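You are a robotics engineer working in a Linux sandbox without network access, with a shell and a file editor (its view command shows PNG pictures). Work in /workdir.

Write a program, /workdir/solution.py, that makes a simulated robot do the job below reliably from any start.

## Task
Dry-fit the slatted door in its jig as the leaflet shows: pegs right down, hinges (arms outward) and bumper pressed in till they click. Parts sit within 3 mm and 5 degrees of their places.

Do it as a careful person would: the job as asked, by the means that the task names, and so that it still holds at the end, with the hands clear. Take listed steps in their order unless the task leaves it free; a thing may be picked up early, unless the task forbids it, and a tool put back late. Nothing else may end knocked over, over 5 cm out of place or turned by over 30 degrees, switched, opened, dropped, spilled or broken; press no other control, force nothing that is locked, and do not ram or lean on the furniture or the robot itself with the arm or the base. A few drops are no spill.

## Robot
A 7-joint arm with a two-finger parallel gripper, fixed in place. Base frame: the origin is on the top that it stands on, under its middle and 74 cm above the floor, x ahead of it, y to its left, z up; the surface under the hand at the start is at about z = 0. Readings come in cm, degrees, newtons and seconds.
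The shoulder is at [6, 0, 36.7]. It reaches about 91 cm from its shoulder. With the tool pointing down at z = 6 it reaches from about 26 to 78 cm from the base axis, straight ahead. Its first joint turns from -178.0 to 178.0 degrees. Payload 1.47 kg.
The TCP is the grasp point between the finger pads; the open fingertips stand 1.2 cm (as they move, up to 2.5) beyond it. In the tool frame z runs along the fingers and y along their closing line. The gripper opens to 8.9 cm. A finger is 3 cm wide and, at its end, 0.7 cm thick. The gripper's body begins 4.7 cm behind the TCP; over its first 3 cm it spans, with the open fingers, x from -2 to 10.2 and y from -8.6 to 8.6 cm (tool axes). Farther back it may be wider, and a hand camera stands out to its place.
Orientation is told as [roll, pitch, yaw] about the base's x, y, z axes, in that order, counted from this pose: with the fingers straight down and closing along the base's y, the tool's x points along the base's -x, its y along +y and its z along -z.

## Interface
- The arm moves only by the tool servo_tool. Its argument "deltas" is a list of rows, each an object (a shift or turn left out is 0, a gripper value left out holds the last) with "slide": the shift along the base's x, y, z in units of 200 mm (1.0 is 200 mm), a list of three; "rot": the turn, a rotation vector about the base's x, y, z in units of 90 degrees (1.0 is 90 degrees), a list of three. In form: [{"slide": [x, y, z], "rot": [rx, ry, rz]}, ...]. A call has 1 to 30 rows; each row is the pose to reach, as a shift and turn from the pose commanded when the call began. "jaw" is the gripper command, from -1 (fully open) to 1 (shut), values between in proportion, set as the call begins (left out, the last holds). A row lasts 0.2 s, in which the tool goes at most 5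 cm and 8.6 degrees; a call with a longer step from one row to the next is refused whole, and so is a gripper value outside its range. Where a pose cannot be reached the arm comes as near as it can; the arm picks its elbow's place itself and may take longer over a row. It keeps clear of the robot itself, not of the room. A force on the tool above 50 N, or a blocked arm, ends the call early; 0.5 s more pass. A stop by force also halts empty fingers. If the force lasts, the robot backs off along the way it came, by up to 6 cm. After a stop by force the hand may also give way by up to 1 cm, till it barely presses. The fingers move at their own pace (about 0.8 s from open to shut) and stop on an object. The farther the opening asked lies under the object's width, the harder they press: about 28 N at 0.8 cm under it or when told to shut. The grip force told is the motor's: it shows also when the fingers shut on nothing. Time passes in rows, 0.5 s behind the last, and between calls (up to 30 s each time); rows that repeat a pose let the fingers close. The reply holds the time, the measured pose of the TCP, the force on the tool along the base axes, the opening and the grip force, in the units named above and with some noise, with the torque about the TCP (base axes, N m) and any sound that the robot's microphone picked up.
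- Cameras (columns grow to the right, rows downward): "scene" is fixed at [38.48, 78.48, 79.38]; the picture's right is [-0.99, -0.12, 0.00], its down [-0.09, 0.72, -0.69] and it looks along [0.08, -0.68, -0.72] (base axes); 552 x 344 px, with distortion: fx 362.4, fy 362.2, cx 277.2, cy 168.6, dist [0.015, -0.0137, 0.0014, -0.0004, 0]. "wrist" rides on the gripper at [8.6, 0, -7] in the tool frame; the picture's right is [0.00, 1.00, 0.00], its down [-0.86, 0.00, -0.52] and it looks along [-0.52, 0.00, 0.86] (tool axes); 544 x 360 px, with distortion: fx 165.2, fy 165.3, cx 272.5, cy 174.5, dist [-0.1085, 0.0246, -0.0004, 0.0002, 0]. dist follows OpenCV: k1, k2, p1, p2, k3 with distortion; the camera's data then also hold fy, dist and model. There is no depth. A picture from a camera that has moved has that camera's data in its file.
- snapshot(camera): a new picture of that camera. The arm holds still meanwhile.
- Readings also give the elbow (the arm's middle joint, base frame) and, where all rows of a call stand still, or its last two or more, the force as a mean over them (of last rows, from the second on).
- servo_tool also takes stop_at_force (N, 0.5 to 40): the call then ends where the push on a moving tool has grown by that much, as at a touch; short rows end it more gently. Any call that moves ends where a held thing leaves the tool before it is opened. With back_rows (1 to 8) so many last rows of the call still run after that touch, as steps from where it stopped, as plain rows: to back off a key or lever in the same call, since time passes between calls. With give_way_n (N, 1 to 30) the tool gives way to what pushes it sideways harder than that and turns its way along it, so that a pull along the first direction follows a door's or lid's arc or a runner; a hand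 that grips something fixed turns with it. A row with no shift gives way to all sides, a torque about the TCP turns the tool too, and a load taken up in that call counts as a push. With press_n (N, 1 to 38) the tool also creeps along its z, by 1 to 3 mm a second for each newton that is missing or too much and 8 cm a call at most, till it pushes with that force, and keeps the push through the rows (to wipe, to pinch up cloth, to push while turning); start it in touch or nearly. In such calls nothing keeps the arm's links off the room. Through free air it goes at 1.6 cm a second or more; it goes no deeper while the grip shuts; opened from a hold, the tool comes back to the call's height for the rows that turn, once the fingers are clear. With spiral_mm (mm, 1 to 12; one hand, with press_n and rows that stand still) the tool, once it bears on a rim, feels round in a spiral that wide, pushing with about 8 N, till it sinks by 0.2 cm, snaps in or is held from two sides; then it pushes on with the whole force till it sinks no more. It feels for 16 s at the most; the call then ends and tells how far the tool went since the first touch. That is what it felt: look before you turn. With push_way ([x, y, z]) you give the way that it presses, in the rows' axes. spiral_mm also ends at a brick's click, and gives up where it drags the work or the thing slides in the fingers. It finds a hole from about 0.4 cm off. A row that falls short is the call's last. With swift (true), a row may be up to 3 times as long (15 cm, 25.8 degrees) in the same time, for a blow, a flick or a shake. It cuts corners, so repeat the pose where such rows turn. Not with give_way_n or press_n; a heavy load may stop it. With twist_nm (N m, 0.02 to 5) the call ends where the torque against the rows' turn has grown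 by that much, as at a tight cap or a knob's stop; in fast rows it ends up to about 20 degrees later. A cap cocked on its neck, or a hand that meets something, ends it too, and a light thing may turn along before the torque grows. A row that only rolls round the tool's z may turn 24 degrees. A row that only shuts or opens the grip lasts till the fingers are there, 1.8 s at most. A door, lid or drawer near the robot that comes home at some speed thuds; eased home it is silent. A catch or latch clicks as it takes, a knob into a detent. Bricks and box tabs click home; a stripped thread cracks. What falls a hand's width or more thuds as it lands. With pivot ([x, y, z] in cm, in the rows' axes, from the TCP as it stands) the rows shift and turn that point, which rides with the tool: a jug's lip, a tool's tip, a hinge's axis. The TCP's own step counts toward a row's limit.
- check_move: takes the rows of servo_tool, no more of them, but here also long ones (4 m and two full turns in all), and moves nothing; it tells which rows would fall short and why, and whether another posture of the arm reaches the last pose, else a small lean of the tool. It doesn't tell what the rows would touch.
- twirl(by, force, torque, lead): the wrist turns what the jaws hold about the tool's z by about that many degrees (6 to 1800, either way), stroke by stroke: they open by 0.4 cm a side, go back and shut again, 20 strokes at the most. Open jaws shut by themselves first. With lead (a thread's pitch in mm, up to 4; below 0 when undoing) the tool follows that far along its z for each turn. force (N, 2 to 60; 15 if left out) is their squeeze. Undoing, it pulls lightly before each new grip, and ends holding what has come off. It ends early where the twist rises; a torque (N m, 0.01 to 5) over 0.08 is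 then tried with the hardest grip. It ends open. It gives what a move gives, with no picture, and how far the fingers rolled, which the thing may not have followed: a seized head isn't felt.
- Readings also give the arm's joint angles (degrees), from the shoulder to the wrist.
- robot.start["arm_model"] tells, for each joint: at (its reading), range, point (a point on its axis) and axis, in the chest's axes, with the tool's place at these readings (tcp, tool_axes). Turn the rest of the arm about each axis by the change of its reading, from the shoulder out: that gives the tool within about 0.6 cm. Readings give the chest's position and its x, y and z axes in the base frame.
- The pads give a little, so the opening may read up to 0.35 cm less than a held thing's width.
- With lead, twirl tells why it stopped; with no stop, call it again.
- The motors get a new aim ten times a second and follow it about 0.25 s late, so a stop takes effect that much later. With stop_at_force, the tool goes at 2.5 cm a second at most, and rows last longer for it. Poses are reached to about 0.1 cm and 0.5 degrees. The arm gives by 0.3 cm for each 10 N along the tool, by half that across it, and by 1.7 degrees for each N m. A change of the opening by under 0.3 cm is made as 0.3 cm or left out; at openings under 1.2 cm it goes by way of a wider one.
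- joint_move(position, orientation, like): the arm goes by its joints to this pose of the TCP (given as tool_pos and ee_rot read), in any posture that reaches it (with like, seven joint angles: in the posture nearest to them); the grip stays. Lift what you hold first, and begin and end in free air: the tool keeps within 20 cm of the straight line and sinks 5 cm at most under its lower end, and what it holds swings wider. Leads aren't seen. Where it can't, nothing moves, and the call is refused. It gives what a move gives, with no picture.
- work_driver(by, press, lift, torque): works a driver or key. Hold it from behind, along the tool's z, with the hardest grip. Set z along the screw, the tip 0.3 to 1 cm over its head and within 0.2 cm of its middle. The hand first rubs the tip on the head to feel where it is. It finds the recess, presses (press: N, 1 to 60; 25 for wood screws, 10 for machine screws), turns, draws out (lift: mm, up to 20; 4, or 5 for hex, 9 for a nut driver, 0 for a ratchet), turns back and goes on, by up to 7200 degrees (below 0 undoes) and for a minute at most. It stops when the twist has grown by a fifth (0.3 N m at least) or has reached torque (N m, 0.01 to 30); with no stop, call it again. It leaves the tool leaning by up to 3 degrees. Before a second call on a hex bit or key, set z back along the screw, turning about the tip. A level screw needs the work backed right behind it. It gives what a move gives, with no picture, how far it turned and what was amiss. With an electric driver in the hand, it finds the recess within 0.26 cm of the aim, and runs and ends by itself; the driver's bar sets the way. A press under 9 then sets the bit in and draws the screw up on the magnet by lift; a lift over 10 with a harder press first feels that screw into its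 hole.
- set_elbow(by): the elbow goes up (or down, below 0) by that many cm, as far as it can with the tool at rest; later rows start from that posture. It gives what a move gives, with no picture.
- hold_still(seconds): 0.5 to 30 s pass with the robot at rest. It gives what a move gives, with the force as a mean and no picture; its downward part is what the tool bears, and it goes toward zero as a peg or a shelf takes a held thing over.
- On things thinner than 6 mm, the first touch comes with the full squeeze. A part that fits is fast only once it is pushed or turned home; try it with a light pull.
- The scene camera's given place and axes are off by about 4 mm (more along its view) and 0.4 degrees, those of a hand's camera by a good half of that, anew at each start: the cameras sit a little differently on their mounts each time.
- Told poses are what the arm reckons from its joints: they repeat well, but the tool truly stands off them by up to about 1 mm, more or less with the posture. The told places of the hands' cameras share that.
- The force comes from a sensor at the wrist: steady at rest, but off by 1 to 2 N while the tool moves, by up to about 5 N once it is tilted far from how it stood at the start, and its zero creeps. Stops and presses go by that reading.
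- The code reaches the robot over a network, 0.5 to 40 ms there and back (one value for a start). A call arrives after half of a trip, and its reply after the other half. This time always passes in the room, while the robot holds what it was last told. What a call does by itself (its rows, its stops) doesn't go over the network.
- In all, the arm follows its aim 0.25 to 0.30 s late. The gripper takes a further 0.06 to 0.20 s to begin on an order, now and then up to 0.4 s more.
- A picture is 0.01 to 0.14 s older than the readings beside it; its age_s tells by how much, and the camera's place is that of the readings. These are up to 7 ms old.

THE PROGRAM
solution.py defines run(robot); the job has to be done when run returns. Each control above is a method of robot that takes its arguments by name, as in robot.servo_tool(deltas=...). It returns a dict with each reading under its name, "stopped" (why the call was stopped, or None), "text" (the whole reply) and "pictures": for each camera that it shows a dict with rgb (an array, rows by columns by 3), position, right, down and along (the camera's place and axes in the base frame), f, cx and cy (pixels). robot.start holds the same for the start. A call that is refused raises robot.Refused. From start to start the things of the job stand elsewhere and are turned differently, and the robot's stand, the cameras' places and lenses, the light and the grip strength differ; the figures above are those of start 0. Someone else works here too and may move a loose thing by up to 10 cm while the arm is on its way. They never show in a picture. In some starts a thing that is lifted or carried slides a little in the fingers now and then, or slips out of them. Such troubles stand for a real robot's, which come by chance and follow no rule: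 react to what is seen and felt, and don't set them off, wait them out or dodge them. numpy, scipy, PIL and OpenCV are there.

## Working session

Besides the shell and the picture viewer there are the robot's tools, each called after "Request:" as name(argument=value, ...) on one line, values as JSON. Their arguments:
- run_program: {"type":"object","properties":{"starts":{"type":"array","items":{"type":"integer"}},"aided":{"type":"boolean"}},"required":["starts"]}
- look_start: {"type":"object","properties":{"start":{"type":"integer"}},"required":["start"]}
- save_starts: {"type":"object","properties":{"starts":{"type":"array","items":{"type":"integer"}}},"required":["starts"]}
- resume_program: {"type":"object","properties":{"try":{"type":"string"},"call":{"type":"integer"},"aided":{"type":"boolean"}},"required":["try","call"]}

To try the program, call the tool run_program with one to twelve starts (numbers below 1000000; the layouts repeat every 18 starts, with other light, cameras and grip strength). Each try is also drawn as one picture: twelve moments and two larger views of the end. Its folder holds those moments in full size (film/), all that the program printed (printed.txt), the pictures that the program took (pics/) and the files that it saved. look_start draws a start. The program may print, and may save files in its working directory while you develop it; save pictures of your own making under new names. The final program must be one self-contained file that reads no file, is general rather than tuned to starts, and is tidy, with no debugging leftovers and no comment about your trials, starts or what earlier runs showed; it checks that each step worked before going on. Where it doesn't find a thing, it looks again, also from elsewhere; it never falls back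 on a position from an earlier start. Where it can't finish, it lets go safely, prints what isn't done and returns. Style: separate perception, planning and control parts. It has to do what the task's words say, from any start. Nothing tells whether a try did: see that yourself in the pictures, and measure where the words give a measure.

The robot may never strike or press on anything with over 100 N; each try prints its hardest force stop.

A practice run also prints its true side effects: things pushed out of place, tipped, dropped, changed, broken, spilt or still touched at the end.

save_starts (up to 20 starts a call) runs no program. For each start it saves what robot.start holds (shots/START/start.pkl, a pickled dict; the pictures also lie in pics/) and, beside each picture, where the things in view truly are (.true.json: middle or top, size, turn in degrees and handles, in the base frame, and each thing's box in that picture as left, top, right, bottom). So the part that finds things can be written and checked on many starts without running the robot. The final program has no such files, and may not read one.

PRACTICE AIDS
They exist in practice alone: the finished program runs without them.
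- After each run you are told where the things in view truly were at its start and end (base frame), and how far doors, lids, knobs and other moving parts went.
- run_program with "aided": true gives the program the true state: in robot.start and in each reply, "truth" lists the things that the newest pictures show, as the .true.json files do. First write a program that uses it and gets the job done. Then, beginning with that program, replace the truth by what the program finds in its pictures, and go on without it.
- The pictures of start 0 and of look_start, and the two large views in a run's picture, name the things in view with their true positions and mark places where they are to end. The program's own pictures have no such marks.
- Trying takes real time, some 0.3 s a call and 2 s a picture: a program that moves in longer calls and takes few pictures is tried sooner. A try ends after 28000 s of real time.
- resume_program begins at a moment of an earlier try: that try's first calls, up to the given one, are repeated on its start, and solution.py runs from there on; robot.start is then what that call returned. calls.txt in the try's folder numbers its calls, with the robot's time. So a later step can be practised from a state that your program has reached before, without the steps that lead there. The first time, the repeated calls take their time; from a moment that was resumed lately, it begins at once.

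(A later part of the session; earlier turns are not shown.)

Request:
run_program(starts=[77,63,28,30,69,35])

```text
start 77: the program ran to its end; ended at 959 s after 424 calls; force stops 0; side effects: none; picture: runs/028_start77/film.png
truly, at the start (base frame, cm): door jig middle [30.0, -24.0, 1.4], turned 90.0 degrees; hinge stile middle [27.9, -52.4, 2.1], turned 89.0 degrees; bumper stile middle [28.0, -44.4, 2.1], turned 89.0 degrees; half-lap rail middle [25.7, -60.2, 2.1], turned 179.0 degrees; half-lap rail middle [26.7, -68.1, 2.1], turned -10.0 degrees; walnut slat middle [22.8, -4.0, 1.8], turned 180.0 degrees; walnut slat middle [22.8, 1.0, 1.8], turned 180.0 degrees; walnut slat middle [22.8, 6.0, 1.8], turned 180.0 degrees; walnut slat middle [22.8, 11.0, 1.8], turned 180.0 degrees; walnut slat middle [22.8, 16.0, 1.8], turned 180.0 degrees; corner peg middle [34.5, -4.0, 3.0], turned 90.0 degrees; corner peg middle [34.5, 0.0, 3.0], turned 90.0 degrees; corner peg middle [34.5, 4.0, 3.0], turned 90.0 degrees; press-in hinge middle [48.4, -4.9, 2.2], turned 0.0 degrees; press-in hinge middle [41.5, 7.7, 4.5], turned 90.0 degrees; push-in bumper middle [46.0, 15.8, 2.0], turned 96.0 degrees
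truly, at the end (base frame, cm): door jig middle [30.0, -24.0, 1.4], turned 90.0 degrees; hinge stile middle [30.0, -33.5, 3.0], turned 90.0 degrees; bumper stile middle [30.0, -14.5, 3.0], turned 90.0 degrees; half-lap rail middle [16.2, -24.1, 3.0], turned 90.0 degrees; half-lap rail middle [43.7, -24.0, 3.0], turned 90.0 degrees; walnut slat middle [22.8, -4.0, 1.8], turned 180.0 degrees; walnut slat middle [22.8, 1.0, 1.8], turned 180.0 degrees; walnut slat middle [22.8, 6.0, 1.8], turned 180.0 degrees; walnut slat middle [22.8, 11.0, 1.8], turned 180.0 degrees; walnut slat middle [22.8, 16.0, 1.8], turned 180.0 degrees; corner peg middle [16.2, -33.5, 3.9], turned 90.0 degrees; corner peg middle [16.2, -14.5, 3.9], turned 92.0 degrees; corner peg middle [49.6, -7.6, 0.5], turned -171.0 degrees; press-in hinge middle [49.2, -4.6, 1.9], turned -35.0 degrees; press-in hinge middle [41.5, 7.7, 4.5], turned 90.0 degrees; slat parts board middle [30.0, 6.0, 1.3], turned 90.0 degrees
oo many setbacks')
                             ^^^^^^^^^^^^^^^^^^^^^^^^^^^^^^^^^^^^^^^
RuntimeError: too many setbacks

calls 424 real 1111 cpu 91 setbacks 12

start 63: the program ran to its end; ended at 3190 s after 1324 calls; force stops 0; side effects: none; picture: runs/028_start63/film.png
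truly, at the start (base frame, cm): door jig middle [55.9, 7.8, 1.4], turned 135.0 degrees; hinge stile middle [75.9, -11.6, 2.1], turned 135.0 degrees; bumper stile middle [70.3, -6.0, 2.1], turned 135.0 degrees; half-lap rail middle [80.0, -18.5, 2.1], turned -135.0 degrees; half-lap rail middle [85.3, -23.8, 2.1], turned -135.0 degrees; walnut slat middle [36.6, 16.8, 1.8], turned -135.0 degrees; walnut slat middle [33.1, 20.4, 1.8], turned -135.0 degrees; walnut slat middle [29.6, 23.9, 1.8], turned -135.0 degrees; walnut slat middle [26.0, 27.4, 1.8], turned -135.0 degrees; walnut slat middle [22.5, 31.0, 1.8], turned -135.0 degrees; corner peg middle [44.9, 25.1, 3.0], turned 135.0 degrees; corner peg middle [42.1, 27.9, 3.0], turned 135.0 degrees; corner peg middle [39.3, 30.8, 3.0], turned 135.0 degrees; corner peg middle [36.4, 33.6, 3.0], turned 135.0 degrees; press-in hinge middle [54.0, 34.7, 2.0], turned 57.0 degrees; press-in hinge middle [44.8, 44.0, 1.6], turned -52.0 degrees
truly, at the end (base frame, cm): door jig middle [55.9, 7.8, 1.4], turned 135.0 degrees; hinge stile middle [62.5, 1.0, 3.0], turned 135.0 degrees; bumper stile middle [49.1, 14.5, 3.0], turned 135.0 degrees; half-lap rail middle [46.1, -1.9, 3.0], turned 135.0 degrees; half-lap rail middle [65.5, 17.5, 3.0], turned 135.0 degrees; walnut slat middle [61.8, 13.6, 3.3], turned 135.0 degrees; walnut slat middle [58.7, 10.7, 3.3], turned -45.0 degrees; walnut slat middle [55.8, 7.8, 3.3], turned 135.0 degrees; walnut slat middle [52.9, 4.8, 3.3], turned -45.0 degrees; walnut slat middle [49.9, 1.8, 3.3], turned 135.0 degrees; corner peg middle [52.8, -8.7, 3.9], turned 150.0 degrees; corner peg middle [39.3, 4.8, 3.9], turned 150.0 degrees; corner peg middle [72.3, 10.8, 3.9], turned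 140.0 degrees; corner peg middle [58.8, 24.2, 3.9], turned -132.0 degrees; press-in hinge middle [68.4, 6.2, 5.9], turned 135.0 degrees; press-in hinge middle [57.4, -4.8, 5.9], turned 135.0 degrees
Stopped, since a bumper could not be fitted. Not done: bumper.
calls 1324 real 4062 cpu 694 setbacks 2

start 28: the program ran to its end; ended at 1842 s after 603 calls; force stops 1, the hardest at 50 N; side effects: none; picture: runs/028_start28/film.png
truly, at the start (base frame, cm): door jig middle [48.8, 7.8, 1.4], turned 135.0 degrees; hinge stile middle [68.9, -11.6, 2.1], turned 135.0 degrees; bumper stile middle [63.2, -6.0, 2.1], turned 135.0 degrees; half-lap rail middle [73.0, -18.5, 2.1], turned -135.0 degrees; half-lap rail middle [82.1, -22.4, 2.1], turned -143.0 degrees; walnut slat middle [29.6, 16.8, 1.8], turned -135.0 degrees; walnut slat middle [26.0, 20.4, 1.8], turned -135.0 degrees; walnut slat middle [22.5, 23.9, 1.8], turned -135.0 degrees; walnut slat middle [19.0, 27.4, 1.8], turned -135.0 degrees; walnut slat middle [15.4, 31.0, 1.8], turned -135.0 degrees; corner peg middle [37.8, 25.1, 3.0], turned 135.0 degrees; corner peg middle [35.0, 27.9, 3.0], turned 135.0 degrees; corner peg middle [32.2, 30.8, 3.0], turned 135.0 degrees; corner peg middle [29.4, 33.6, 3.0], turned 135.0 degrees; press-in hinge middle [46.5, 34.9, 2.0], turned 68.0 degrees; press-in hinge middle [34.5, 38.3, 4.5], turned 135.0 degrees
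truly, at the end (base frame, cm): door jig middle [48.8, 7.8, 1.4], turned 135.0 degrees; hinge stile middle [55.6, 1.0, 3.0], turned 135.0 degrees; bumper stile middle [42.1, 14.5, 3.0], turned 135.0 degrees; half-lap rail middle [39.1, -2.0, 3.0], turned 135.0 degrees; half-lap rail middle [58.6, 17.5, 3.0], turned 135.0 degrees; walnut slat middle [29.6, 16.8, 1.8], turned -135.0 degrees; walnut slat middle [26.0, 20.4, 1.8], turned -135.0 degrees; walnut slat middle [22.5, 23.9, 1.8], turned -135.0 degrees; walnut slat middle [19.8, 28.1, 1.8], turned -135.0 degrees; walnut slat middle [15.2, 31.2, 1.8], turned -135.0 degrees; corner peg middle [32.4, 4.7, 3.9], turned 150.0 degrees; corner peg middle [65.3, 10.8, 3.9], turned 135.0 degrees; corner peg middle [18.6, 29.2, 1.7], turned -44.0 degrees; press-in hinge middle [46.5, 34.9, 2.0], turned 69.0 degrees; press-in hinge middle [34.5, 38.3, 4.5], turned 135.0 degrees; push-in bumper middle [29.4, 43.5, 2.6], turned 135.0 degrees
Stopped, since a peg could not be fitted. Not done: peg, slat, slat, slat, slat, slat, hinge, hinge, bumper.
calls 603 real 2023 cpu 259 setbacks 9

start 30: the program ran to its end; ended at 1505 s after 698 calls; force stops 1, the hardest at 55 N; side effects: none; picture: runs/028_start30/film.png
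truly, at the start (base frame, cm): door jig middle [35.0, -29.0, 1.4], turned 90.0 degrees; hinge stile middle [34.2, -57.8, 2.1], turned 92.0 degrees; bumper stile middle [33.9, -49.8, 2.1], turned 92.0 degrees; half-lap rail middle [32.4, -65.6, 2.1], turned -178.0 degrees; half-lap rail middle [32.6, -73.1, 2.1], turned -178.0 degrees; walnut slat middle [27.8, -9.0, 1.8], turned 180.0 degrees; walnut slat middle [27.8, -4.0, 1.8], turned 180.0 degrees; walnut slat middle [27.8, 1.0, 1.8], turned 180.0 degrees; walnut slat middle [27.8, 6.0, 1.8], turned 180.0 degrees; walnut slat middle [27.8, 11.0, 1.8], turned 180.0 degrees; corner peg middle [39.5, -9.0, 3.0], turned 90.0 degrees; corner peg middle [39.5, -1.0, 3.0], turned 90.0 degrees; corner peg middle [39.5, 3.0, 3.0], turned 90.0 degrees; press-in hinge middle [52.5, -8.7, 2.0], turned 15.0 degrees; press-in hinge middle [46.5, 2.7, 4.5], turned 90.0 degrees; push-in bumper middle [46.5, 10.0, 2.6], turned 90.0 degrees
truly, at the end (base frame, cm): door jig middle [35.0, -29.0, 1.4], turned 90.0 degrees; hinge stile middle [35.0, -38.5, 3.0], turned 90.0 degrees; bumper stile middle [35.0, -19.5, 3.0], turned 90.0 degrees; half-lap rail middle [21.3, -29.0, 3.0], turned -90.0 degrees; half-lap rail middle [48.8, -28.9, 3.0], turned 90.0 degrees; walnut slat middle [43.4, -28.9, 3.3], turned -90.0 degrees; walnut slat middle [39.2, -29.0, 3.3], turned -90.0 degrees; walnut slat middle [35.0, -28.9, 3.3], turned -91.0 degrees; walnut slat middle [30.8, -29.0, 3.3], turned -90.0 degrees; walnut slat middle [26.7, -29.0, 3.3], turned -90.0 degrees; corner peg middle [21.2, -38.5, 3.9], turned 105.0 degrees; corner peg middle [21.3, -19.5, 3.9], turned 97.0 degrees; corner peg middle [48.7, -38.5, 3.9], turned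 95.0 degrees; corner peg middle [48.8, -19.4, 3.9], turned 11.0 degrees; press-in hinge middle [42.8, -39.0, 5.9], turned 90.0 degrees; press-in hinge middle [27.2, -39.0, 5.9], turned 90.0 degrees
Done: the door is dry-fitted.
calls 698 real 2006 cpu 159 setbacks 1

start 69: the program ran to its end; ended at 1387 s after 551 calls; force stops 0; side effects: none; picture: runs/028_start69/film.png
truly, at the start (base frame, cm): door jig middle [48.8, 7.8, 1.4], turned 135.0 degrees; hinge stile middle [69.2, -12.9, 2.1], turned 137.0 degrees; bumper stile middle [63.4, -7.5, 2.1], turned 137.0 degrees; half-lap rail middle [73.6, -19.7, 2.1], turned -133.0 degrees; half-lap rail middle [79.1, -24.8, 2.1], turned -133.0 degrees; walnut slat middle [29.6, 16.8, 1.8], turned -135.0 degrees; walnut slat middle [26.0, 20.4, 1.8], turned -135.0 degrees; walnut slat middle [22.5, 23.9, 1.8], turned -135.0 degrees; walnut slat middle [19.0, 27.4, 1.8], turned -135.0 degrees; walnut slat middle [15.4, 31.0, 1.8], turned -135.0 degrees; corner peg middle [37.8, 25.1, 3.0], turned 135.0 degrees; corner peg middle [35.0, 27.9, 3.0], turned 135.0 degrees; corner peg middle [32.2, 30.8, 3.0], turned 135.0 degrees; corner peg middle [29.4, 33.6, 3.0], turned 135.0 degrees; press-in hinge middle [46.5, 35.3, 1.6], turned 132.0 degrees; press-in hinge middle [38.7, 42.9, 2.0], turned 67.0 degrees
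truly, at the end (base frame, cm): door jig middle [48.8, 7.8, 1.4], turned 135.0 degrees; hinge stile middle [55.5, 1.1, 3.0], turned 135.0 degrees; bumper stile middle [42.0, 14.5, 3.0], turned 135.0 degrees; half-lap rail middle [39.1, -1.9, 3.0], turned -45.0 degrees; half-lap rail middle [58.5, 17.5, 3.0], turned 135.0 degrees; walnut slat middle [29.6, 16.8, 1.8], turned -135.0 degrees; walnut slat middle [26.0, 20.4, 1.8], turned -135.0 degrees; walnut slat middle [22.4, 23.8, 1.8], turned -135.0 degrees; walnut slat middle [19.0, 27.4, 1.8], turned -135.0 degrees; walnut slat middle [15.4, 31.0, 1.8], turned -135.0 degrees; corner peg middle [32.3, 4.8, 3.9], turned 135.0 degrees; corner peg middle [65.2, 10.8, 3.9], turned 135.0 degrees; corner peg middle [27.2, 31.4, 1.7], turned -88.0 degrees; press-in hinge middle [46.5, 35.3, 1.6], turned 132.0 degrees; press-in hinge middle [38.7, 42.9, 2.0], turned 67.0 degrees; push-in bumper middle [29.4, 43.5, 2.6], turned 135.0 degrees
Stopped, since a peg could not be fitted. Not done: peg, slat, slat, slat, slat, slat, hinge, hinge, bumper.
calls 551 real 1534 cpu 181 setbacks 1

start 35: the program ran to its end; ended at 1335 s after 652 calls; force stops 0; side effects: none; picture: runs/028_start35/film.png
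truly, at the start (base frame, cm): door jig middle [52.3, 11.3, 1.4], turned 135.0 degrees; hinge stile middle [72.4, -8.1, 2.1], turned 135.0 degrees; bumper stile middle [66.8, -2.4, 2.1], turned 135.0 degrees; half-lap rail middle [76.5, -15.0, 2.1], turned -135.0 degrees; half-lap rail middle [81.8, -20.3, 2.1], turned -135.0 degrees; walnut slat middle [33.4, 20.7, 1.8], turned -135.0 degrees; walnut slat middle [29.8, 24.2, 1.8], turned -135.0 degrees; walnut slat middle [26.3, 27.7, 1.8], turned -135.0 degrees; walnut slat middle [22.7, 31.3, 1.8], turned -135.0 degrees; walnut slat middle [19.2, 34.8, 1.8], turned -135.0 degrees; press-in hinge middle [44.7, 35.8, 4.5], turned 135.0 degrees; press-in hinge middle [40.4, 48.9, 2.0], turned 75.0 degrees; push-in bumper middle [33.1, 47.3, 2.6], turned 135.0 degrees; slat parts board middle [31.4, 32.8, 1.3], turned 135.0 degrees
truly, at the end (base frame, cm): door jig middle [52.3, 11.3, 1.4], turned 135.0 degrees; hinge stile middle [59.0, 4.5, 3.0], turned 135.0 degrees; bumper stile middle [45.6, 18.0, 3.0], turned 135.0 degrees; half-lap rail middle [42.5, 1.6, 3.0], turned -45.0 degrees; half-lap rail middle [62.0, 21.1, 3.0], turned 135.0 degrees; walnut slat middle [58.2, 17.2, 3.3], turned -45.0 degrees; walnut slat middle [55.3, 14.3, 3.3], turned 134.0 degrees; walnut slat middle [52.4, 11.3, 3.3], turned -45.0 degrees; walnut slat middle [49.4, 8.4, 3.3], turned -45.0 degrees; walnut slat middle [46.4, 5.4, 3.3], turned -45.0 degrees; corner peg middle [49.3, -5.1, 3.9], turned 123.0 degrees; corner peg middle [35.9, 8.3, 3.9], turned 150.0 degrees; corner peg middle [68.8, 14.3, 3.9], turned 134.0 degrees; corner peg middle [55.4, 27.8, 3.9], turned -150.0 degrees; press-in hinge middle [53.8, -1.3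, 5.9], turned 135.0 degrees; press-in hinge middle [64.9, 9.7, 5.9], turned 135.0 degrees
Done: the door is dry-fitted.
calls 652 real 1863 cpu 103 setbacks 1
```

```bash
cd /workdir; wc -l src/*.py; cat lg.sh; ls runs | tail -12
```

```text
   106 src/00_base.py
   156 src/10_shape.py
    86 src/12_parts.py
   259 src/20_view.py
   178 src/25_search.py
   335 src/30_bench.py
   106 src/40_kin.py
    22 src/45_room.py
    78 src/48_grasps.py
   258 src/50_plan.py
   138 src/60_arm.py
   184 src/65_scout.py
   378 src/70_job.py
  2284 total
#!/bin/sh
# brief log of a run
for d in /workdir/runs/$1*; do echo "== $d"; grep -v "  push \|last look\|gripped\|in hand\|lowered\|top at\|  home?\| MOVE\|^[0-9]*    \|elbow\| stock \| review \| jig \[\|^  \|^$" $d/log.txt | awk '/DONE/{printf "%s@%s ", $3,$1; n=1; next} /  spiral/{printf "(sp %s) ", $3; n=1; next} / inspect /{ if (++k<=40) {printf "[%s insp %s %s %s] ", $1,$3,$4,$5; n=1}; next} {if(n)print ""; n=0; print substr($0,1,110)}' | head -${2:-40}; echo; done
026_start25
026_start41
027_start38
027_start40
027_start43
027_start59
028_start28
028_start30
028_start35
028_start63
028_start69
028_start77
```

```bash
cd /workdir; cat src/70_job.py
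```

```text
# ======================================================================================
# Control: handling the parts
# ======================================================================================

SLIDES = [shift(x, 0, z) @ turn(Y, pitch) for x in either_way(0, 0.4) for z in (0, 0.35) for pitch in either_way(0, 6, 12)]
LONG_SLIDES = [shift(x) for x in either_way(*np.arange(0.8, 6, 0.4))]


class Hand:
    """Picks parts up, sets them down, and fits them into their seats."""

    def __init__(self, arm, bench, planner, scout):
        self.arm, self.bench, self.planner, self.scout = arm, bench, planner, scout
        self.part = self.grasp = self.held = self.source = None
        self.drift, self.heard = np.eye(4), 0

    def _reckoned(self, tool):
        """The pose to tell the arm so that the tool truly gets there."""
        return inverse(self.drift) @ tool

    def pick(self, move):
        """Takes the part after a last look at it."""
        arm, part, grasp = self.arm, move.part, move.grasp
        part.pose = move.stance
        self.scout.travel(backed(part.pose @ grasp.entry, 5))
        arm.grip(grasp.opening + 1.5 * part.kind.is_small)
        view = self.scout.view()
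        shown = self.bench.refit(part, [view])
        log('last look', part.kind.name, '%.2f' % part.score, 'moved %.2f %.1f' % gap(part.pose, move.stance))  #dev
        snap('last', [view], [part], self.bench)  #dev
        if not shown or part.shape.apart(part.pose, move.stance) > 0.6:
            raise Astray(part)
        self.drift = view.drift
        entry = self._reckoned(part.pose @ grasp.entry)
        if part.kind.is_small:
            arm.grip(grasp.opening)
        if arm.feel(entry, 7, 0.3):
            self._give_up(part, grasp)
        arm.trim(entry)
        arm.grip(0)
        log('gripped %.2f of %.2f' % (arm.opening, grasp.width), arm.force, 'off %.2f %.2f' % gap(arm.pose, entry))  #dev
        askew = 0 if part.is_level or part.shape.is_round else 0.5 * (grasp.opening - grasp.width)
        if not -0.45 < arm.opening - grasp.width < 0.32 + askew:
            arm.grip(grasp.opening)
            self._give_up(part, grasp)
        self.part, self.grasp, self.source, self.heard = part, grasp, part.pose, len(arm.sounds)
        self.held = shift(*(inverse(arm.pose) @ entry)[:3, 3] * (1, 0, 1)) @ grasp.held
        part.pose = self.drift @ arm.pose @ self.held
        arm.line(raised(arm.aim, part.kind.entry + 0.7), 0.6)
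        self._still_holding()

    def _give_up(self, part, grasp):
        self.planner.failed_grasps.append(grasp)
        self.arm.line(backed(self.arm.aim, 5))
        raise Astray(part)

    @property
    def is_holding(self):
        return bool(self.part) and self.arm.opening > self.grasp.width - 0.6

    def _still_holding(self):
        self.part.pose = self.drift @ self.arm.pose @ self.held
        if not self.is_holding:
            raise Setback(f"the {self.part.kind.name} slipped out")

    def measure(self, wary=False):
        """Looks how the part sits in the fingers, and where the hand truly is.
        If the part does not show where it should, or if wary, it may have slid. Returns the view."""
        def trial(held):
            part.pose = tool @ held
            fit(part, [view], belief, (6, 3, 2), self.bench.bodies)
            return support(part, [view], self.bench.bodies), inverse(tool) @ part.pose

        part, view = self.part, self.scout.view()
        self.drift = view.drift
        tool = self.drift @ self.arm.pose
        axes = block_diag(tool[:3, :3], tool[:3, :3])
        belief = axes @ np.diag(1 / np.array([0.08, 0.05, 0.05, *np.radians([0.4, 1.0, 0.4])]) ** 2) @ axes.T
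        borne, held = trial(self.held)
        if wary or borne < 1.25 * part.kind.trust and part.kind is not PEGS:
            pads = shift(z=finger_reach(self.grasp.width) - 0.5)
            slides = SLIDES if part.kind.is_small else SLIDES + LONG_SLIDES
            best, slid = max((trial(pads @ slide @ inverse(pads) @ self.held) for slide in slides), key=lambda t: t[0])
            log('  slid? %.2f %.2f' % (borne, best), ps(slid @ inverse(self.held)))  #dev
            if best > max(1.3 * borne, 1.1 * part.kind.trust):
                borne, held = best, slid
        part.pose, part.score = tool @ held, borne
        log('in hand %.2f' % borne, ps(held @ inverse(self.held)), 'drift %.2f %.2f' % gap(tool, self.arm.pose), 'jig %.2f' % self.bench.jig_support([view]))  #dev
        snap('held', [view], [part], self.bench)  #dev
        self.held = held
        return view

    def carry(self, target, height):
        """Brings the part to that height over the target."""
        self.part.pose = self.arm.aim @ self.held
        self.scout.travel(raised(target @ inverse(self.held), height), self.part)
        self._still_holding()

    def let_go(self):
        arm, part = self.arm, self.part
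        part.pose = self.drift @ arm.pose @ self.held
        arm.grip(self.grasp.opening)
        self.part = None
        arm.line(backed(arm.aim, 2), 0.5)
        arm.line(backed(arm.aim, 3))

    def lower(self, target, force=5):
        """Lowers the part onto the target. Returns how far above it the part has touched."""
        arm, goal = self.arm, self._reckoned(target @ inverse(self.held))
        height = arm.pose[2, 3] - goal[2, 3]
        arm.line(raised(goal, height - 0.3), 0.5)
        arm.trim(raised(goal, height - 0.3))
        touched = arm.feel(raised(arm.aim, -height - 0.2), force, 0.12)
        self._still_holding()
        log('  lowered', touched, ps(inverse(arm.pose) @ goal), arm.force, arm.reply['torque'])  #dev
        return arm.pose[2, 3] - goal[2, 3]

    def place(self, target, entry=0.0):
        """Brings the part to the target, feeling for the way in from the height entry, and lets go of it.
        Returns whether it did; if the part does not go in, it stays in the hand."""
        arm, part = self.arm, self.part
        play = 0.4 if part.kind.is_small else 0.25
        self.carry(target, entry + 0.9)
        for attempt, width in enumerate((2.5, 4, 6)):
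            view = self.measure(wary=attempt > 0)
            amiss = part.score < 0.15 and part.kind is not PEGS
            if entry and (amiss or self.bench.jig_support([view]) < 0.2):
                break
            above = self.lower(target, 8 if entry else 4)
            if entry and play < above < entry + 1.2:
                above -= arm.press(10, spiral_mm=width)
                self.bench.jig_in_doubt = True
                log('  spiral %.2f' % above, arm.force, str(arm.stopped)[:50])  #dev
                self._still_holding()
            if above < max(play, 0.6 * entry * part.kind.is_small) or not entry:
                self.let_go()
                return True
            arm.line(raised(arm.aim, max(entry + 0.9 - above, 0.8)), 0.5)
        return False

    def put_back(self):
        """Frees the hand. What it still holds goes back to where it came from, or else straight down."""
        if self.is_holding:
            with contextlib.suppress(Setback):
                self.place(self.source)
        if self.is_holding:
            self.arm.feel(raised(self.arm.aim, -self.arm.aim[2, 3]), 5, 0.5)
        if self.part:
            self.let_go()

    def press_in(self, part, seat):
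        """Pushes on the part's top with the shut fingertips: a peg right down, the others till they click.
        Returns whether it is home."""
        arm, pose = self.arm, seat.pose(self.bench.jig)
        tool = self.planner.prod(apply(pose, (-0.1 * (part.kind is HINGES), 0, part.shape.high[2])), arm.aim, part)
        if tool is None:
            raise Setback(f"the {part.kind.name} cannot be pressed")
        tool = self._reckoned(tool)
        if gap(arm.aim, tool)[0] > 8 or gap(arm.aim, tool)[1] > 20:
            self.scout.travel(raised(tool, 3))
        arm.grip(0)
        arm.line(raised(tool, 1.4))
        touched = arm.feel(raised(tool, -0.5), 4, 0.15)
        height = arm.pose[2, 3] - tool[2, 3]
        log('  top at %.2f' % height, touched)  #dev
        if touched and part.kind is PEGS:
            height = arm.push(10 if height < 0.2 else 25) - tool[2, 3]
        elif touched and height < 0.6:
            for force in (45, 48.5):
                seat.clicked = self._has_clicked(seat)
                if not seat.clicked:
                    arm.push(force)
        arm.line(raised(arm.aim, 3))
        seat.clicked = self._has_clicked(seat)
        return touched and (height < 0.3 if part.kind is PEGS else height < 0.6 and seat.clicked)

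    def _has_clicked(self, seat):
        """Whether the seat's part has clicked home, going by what was heard since the last pick."""
        sounds, self.heard = [sound for sound in self.arm.sounds[self.heard:] if sound != "thud"], len(self.arm.sounds)
        return sounds[-1] != "pop" if sounds else seat.clicked

    def rake_out(self, part):
        """Pushes a small part that the fingers cannot get around into the open."""
        arm, plan = self.arm, self.planner.rake(part)
        if not plan:
            raise Astray(part, "cannot be taken as it lies")
        tool, way = plan
        self.scout.travel(raised(tool, 5))
        arm.grip(0)
        tool = inverse(self.scout.view().drift) @ tool
        if not arm.feel(tool, 4, 0.2):
            arm.feel(shift(*way) @ arm.aim, 6, 0.4)
            part.pose = shift(*(arm.pose - tool)[:2, 3] - 0.7 * unit(way)[:2]) @ part.pose
        log('raked', ps(arm.pose), ps(tool), way, arm.force, arm.stopped)  #dev
        arm.line(raised(arm.aim, 5))

    def draw_nearer(self, part):
        """Draws a part that lies out of reach toward the robot, under the shut fingertips."""
        arm, plan = self.arm, self.planner.drag(part)
        if not plan:
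            raise Setback(f"the {part.kind.name} cannot be reached")
        tool, way = plan
        self.scout.travel(backed(tool, 5))
        arm.grip(0)
        arm.line(raised(tool, 1))
        if arm.feel(raised(tool, -0.7), 4, 0.1):
            start = arm.pose
            arm.line(shift(*way) @ arm.aim, 0.8, press_n=6, push_way=[0, 0, -1])
            log('dragged', ps(arm.pose), ps(start), arm.force, arm.stopped)  #dev
            arm.aim = arm.pose
            part.pose = shift(*(arm.pose - start)[:2, 3]) @ part.pose
        arm.line(raised(arm.aim, 4))


class Astray(Setback):
    """A setback after which a part has to be looked for again."""

    def __init__(self, part, trouble="is not as it was seen"):
        super().__init__(f"the {part.kind.name} {trouble}")
        self.part = part


# ======================================================================================
# The job
# ======================================================================================

class Job:
    def __init__(self, robot):
        self.arm, self.bench = Arm(robot), Bench()
        self.planner = Planner(self.arm.kinematics, self.bench)
        self.scout = Scout(self.arm, self.bench, self.planner)
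        self.hand = Hand(self.arm, self.bench, self.planner, self.scout)

    def sees_home(self, part, seat):
        """Looks at the part, from a second side if need be. Returns whether it sits in the seat."""
        bench, views = self.bench, [self.scout.view()]
        for _ in range(2):
            part.is_level = False
            shown = bench.refit(part, views, spread(0.3, 0.15, 1.5, 2))
            if shown:
                bench.level(part, views)
            snap('check', views, [part], self.bench)  #dev
            log('  home?', part.kind.name, '%.2f' % part.score, part.is_level, ps(inverse(seat.pose(bench.jig)) @ part.pose), '%.2f' % part.shape.apart(part.pose, seat.pose(bench.jig)))  #dev
            if shown and seat.holds(part, bench.jig) and (part.is_level or part.kind.is_small) or len(views) > 1:
                break
            views += self.scout.look(part.middle, 14, views)
        if not shown:
            raise Astray(part)
        return seat.holds(part, bench.jig)

    def finish(self, part, seat):
        """Makes sure that a part in its seat is home, and books it there."""
        if not part.shape.is_round and not self.sees_home(part, seat):
            self.bench.jig_in_doubt = True
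            return
        if part.kind.is_small and not self.hand.press_in(part, seat):
            raise Astray(part)
        seat.book(part, self.bench.jig)
        log('DONE', self.bench.seats.index(seat), part.kind.name, self.arm.reply['time'])  #dev
        snap('done', [], [], self.bench)  #dev

    def fit(self, move, seat):
        """Takes a part to its seat. If it does not go in, it is put back, and the seat is looked at."""
        hand, kind = self.hand, seat.kind
        log('MOVE', kind.name, '%.2f' % move.cost, ps(inverse(self.bench.jig.pose) @ move.stance @ move.grasp.entry))  #dev
        hand.pick(move)
        seat.clicked = False
        if hand.place(move.target, kind.entry):
            move.part.pose = move.target
            return self.finish(move.part, seat)
        hand.put_back()
        self.scout.review()
        if self.bench.missing(kind):
            self.scout.inspect(kind, move.target[:3, 3], 3)
        raise Astray(move.part)

    def make_handy(self, part):
        """Brings a part that cannot be taken to its seat as it lies into a better position."""
        hand, planner = self.hand, self.planner
        if part.kind.is_small:
            spots = planner.free_spots(part)
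            move = planner.stand_up(part, spots) or planner.lay_out(part, spots)
            if move:
                log('TURN', part.kind.name, '%.2f' % move.cost, ps(inverse(self.bench.jig.pose) @ move.stance @ move.grasp.entry), ps(inverse(self.bench.jig.pose) @ move.target @ inverse(move.grasp.held)))  #dev
                hand.pick(move)
                hand.place(move.target)
            else:
                hand.rake_out(part)
        else:
            hand.draw_nearer(part)
        self.scout.find_again(part)

    def advance(self, seat):
        """Does the next thing that filling the seat takes."""
        bench = self.bench
        if bench.jig_in_doubt:
            self.scout.review()
        if not bench.loose(seat.kind):
            self.scout.search(seat.kind)
        goal = seat.pose(bench.jig)[:3, 3]
        parts = sorted(bench.loose(seat.kind), key=lambda part: np.linalg.norm(part.place - goal))
        if seat.holds(parts[0], bench.jig):
            return self.finish(parts[0], seat)
        for part in parts:
            if part.is_vague:
                return self.scout.find_again(part)
            move = self.planner.into_seat(part, seat)
            if move:
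                return self.fit(move, seat)
        self.make_handy(parts[0])

    def recover(self, setback, thoroughly):
        """Frees the hand, and looks for the part that went astray, or for everything."""
        part = getattr(setback, "part", None) or self.hand.part
        self.hand.put_back()
        with contextlib.suppress(Setback):
            if thoroughly:
                self.scout.survey_again()
            elif part in self.bench.parts and not self.scout.find_again(part):
                self.scout.search(part.kind)

    def fill(self, seat):
        setbacks = 0
        for _ in range(14):
            try:
                self.advance(seat)
            except Setback as setback:
                log('SETBACK', setback)  #dev
                setbacks += 1
                self.recover(setback, setbacks % 4 == 0)
            if seat.part:
                return
        raise Setback(f"a {seat.kind.name} could not be fitted")

    def door_is_whole(self):
        """Looks the door over. A part on the pegged frame that no longer shows in its seat counts as loose again."""
        bench, views = self.bench, self.scout.review()
        log('door', ' '.join('%.2f' % (bench.rate(s.part, views) / s.kind.trust) for s in bench.seats if s.part))  #dev
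        for seat in bench.seats:
            if not seat.part: continue  #dev
            part, closer = seat.part, []
            if seat.kind.home is SLAT_SIDE and bench.rate(part, views) < 0.7 * seat.kind.trust:
                for _ in range(2):
                    closer += self.scout.look(part.middle, 13, closer)
                log('doubt', bench.seats.index(seat), bench.rate(part, closer))  #dev
                if bench.rate(part, closer) < 0.7 * seat.kind.trust:
                    seat.clear()
                    self.scout.find_again(part)
        if SKIP: return True  #dev
        return all(seat.part for seat in bench.seats)

    def assemble(self):
        for attempt in range(3):
            with contextlib.suppress(Setback if attempt < 2 else ()):
                self.scout.survey()
                break
        for _ in range(3):
            for seat in self.bench.seats:
                if self.bench.seats.index(seat) in SKIP: continue  #dev
                if not seat.part:
                    self.fill(seat)
            if self.door_is_whole():
                return
        raise Setback("a part does not stay in its seat")

    def run(self):
        try:
            self.assemble()
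            print("Done: the door is dry-fitted.")
        except (Setback, self.arm.robot.Refused) as trouble:
            self.hand.put_back()
            undone = ", ".join(seat.kind.name for seat in self.bench.seats if not seat.part)
            print(f"Stopped, since {trouble}. Not done: {undone or 'the last check'}.")
        self.arm.line(raised(self.arm.aim, max(0, 20 - self.arm.aim[2, 3])))


def run(robot):
    Job(robot).run()
```

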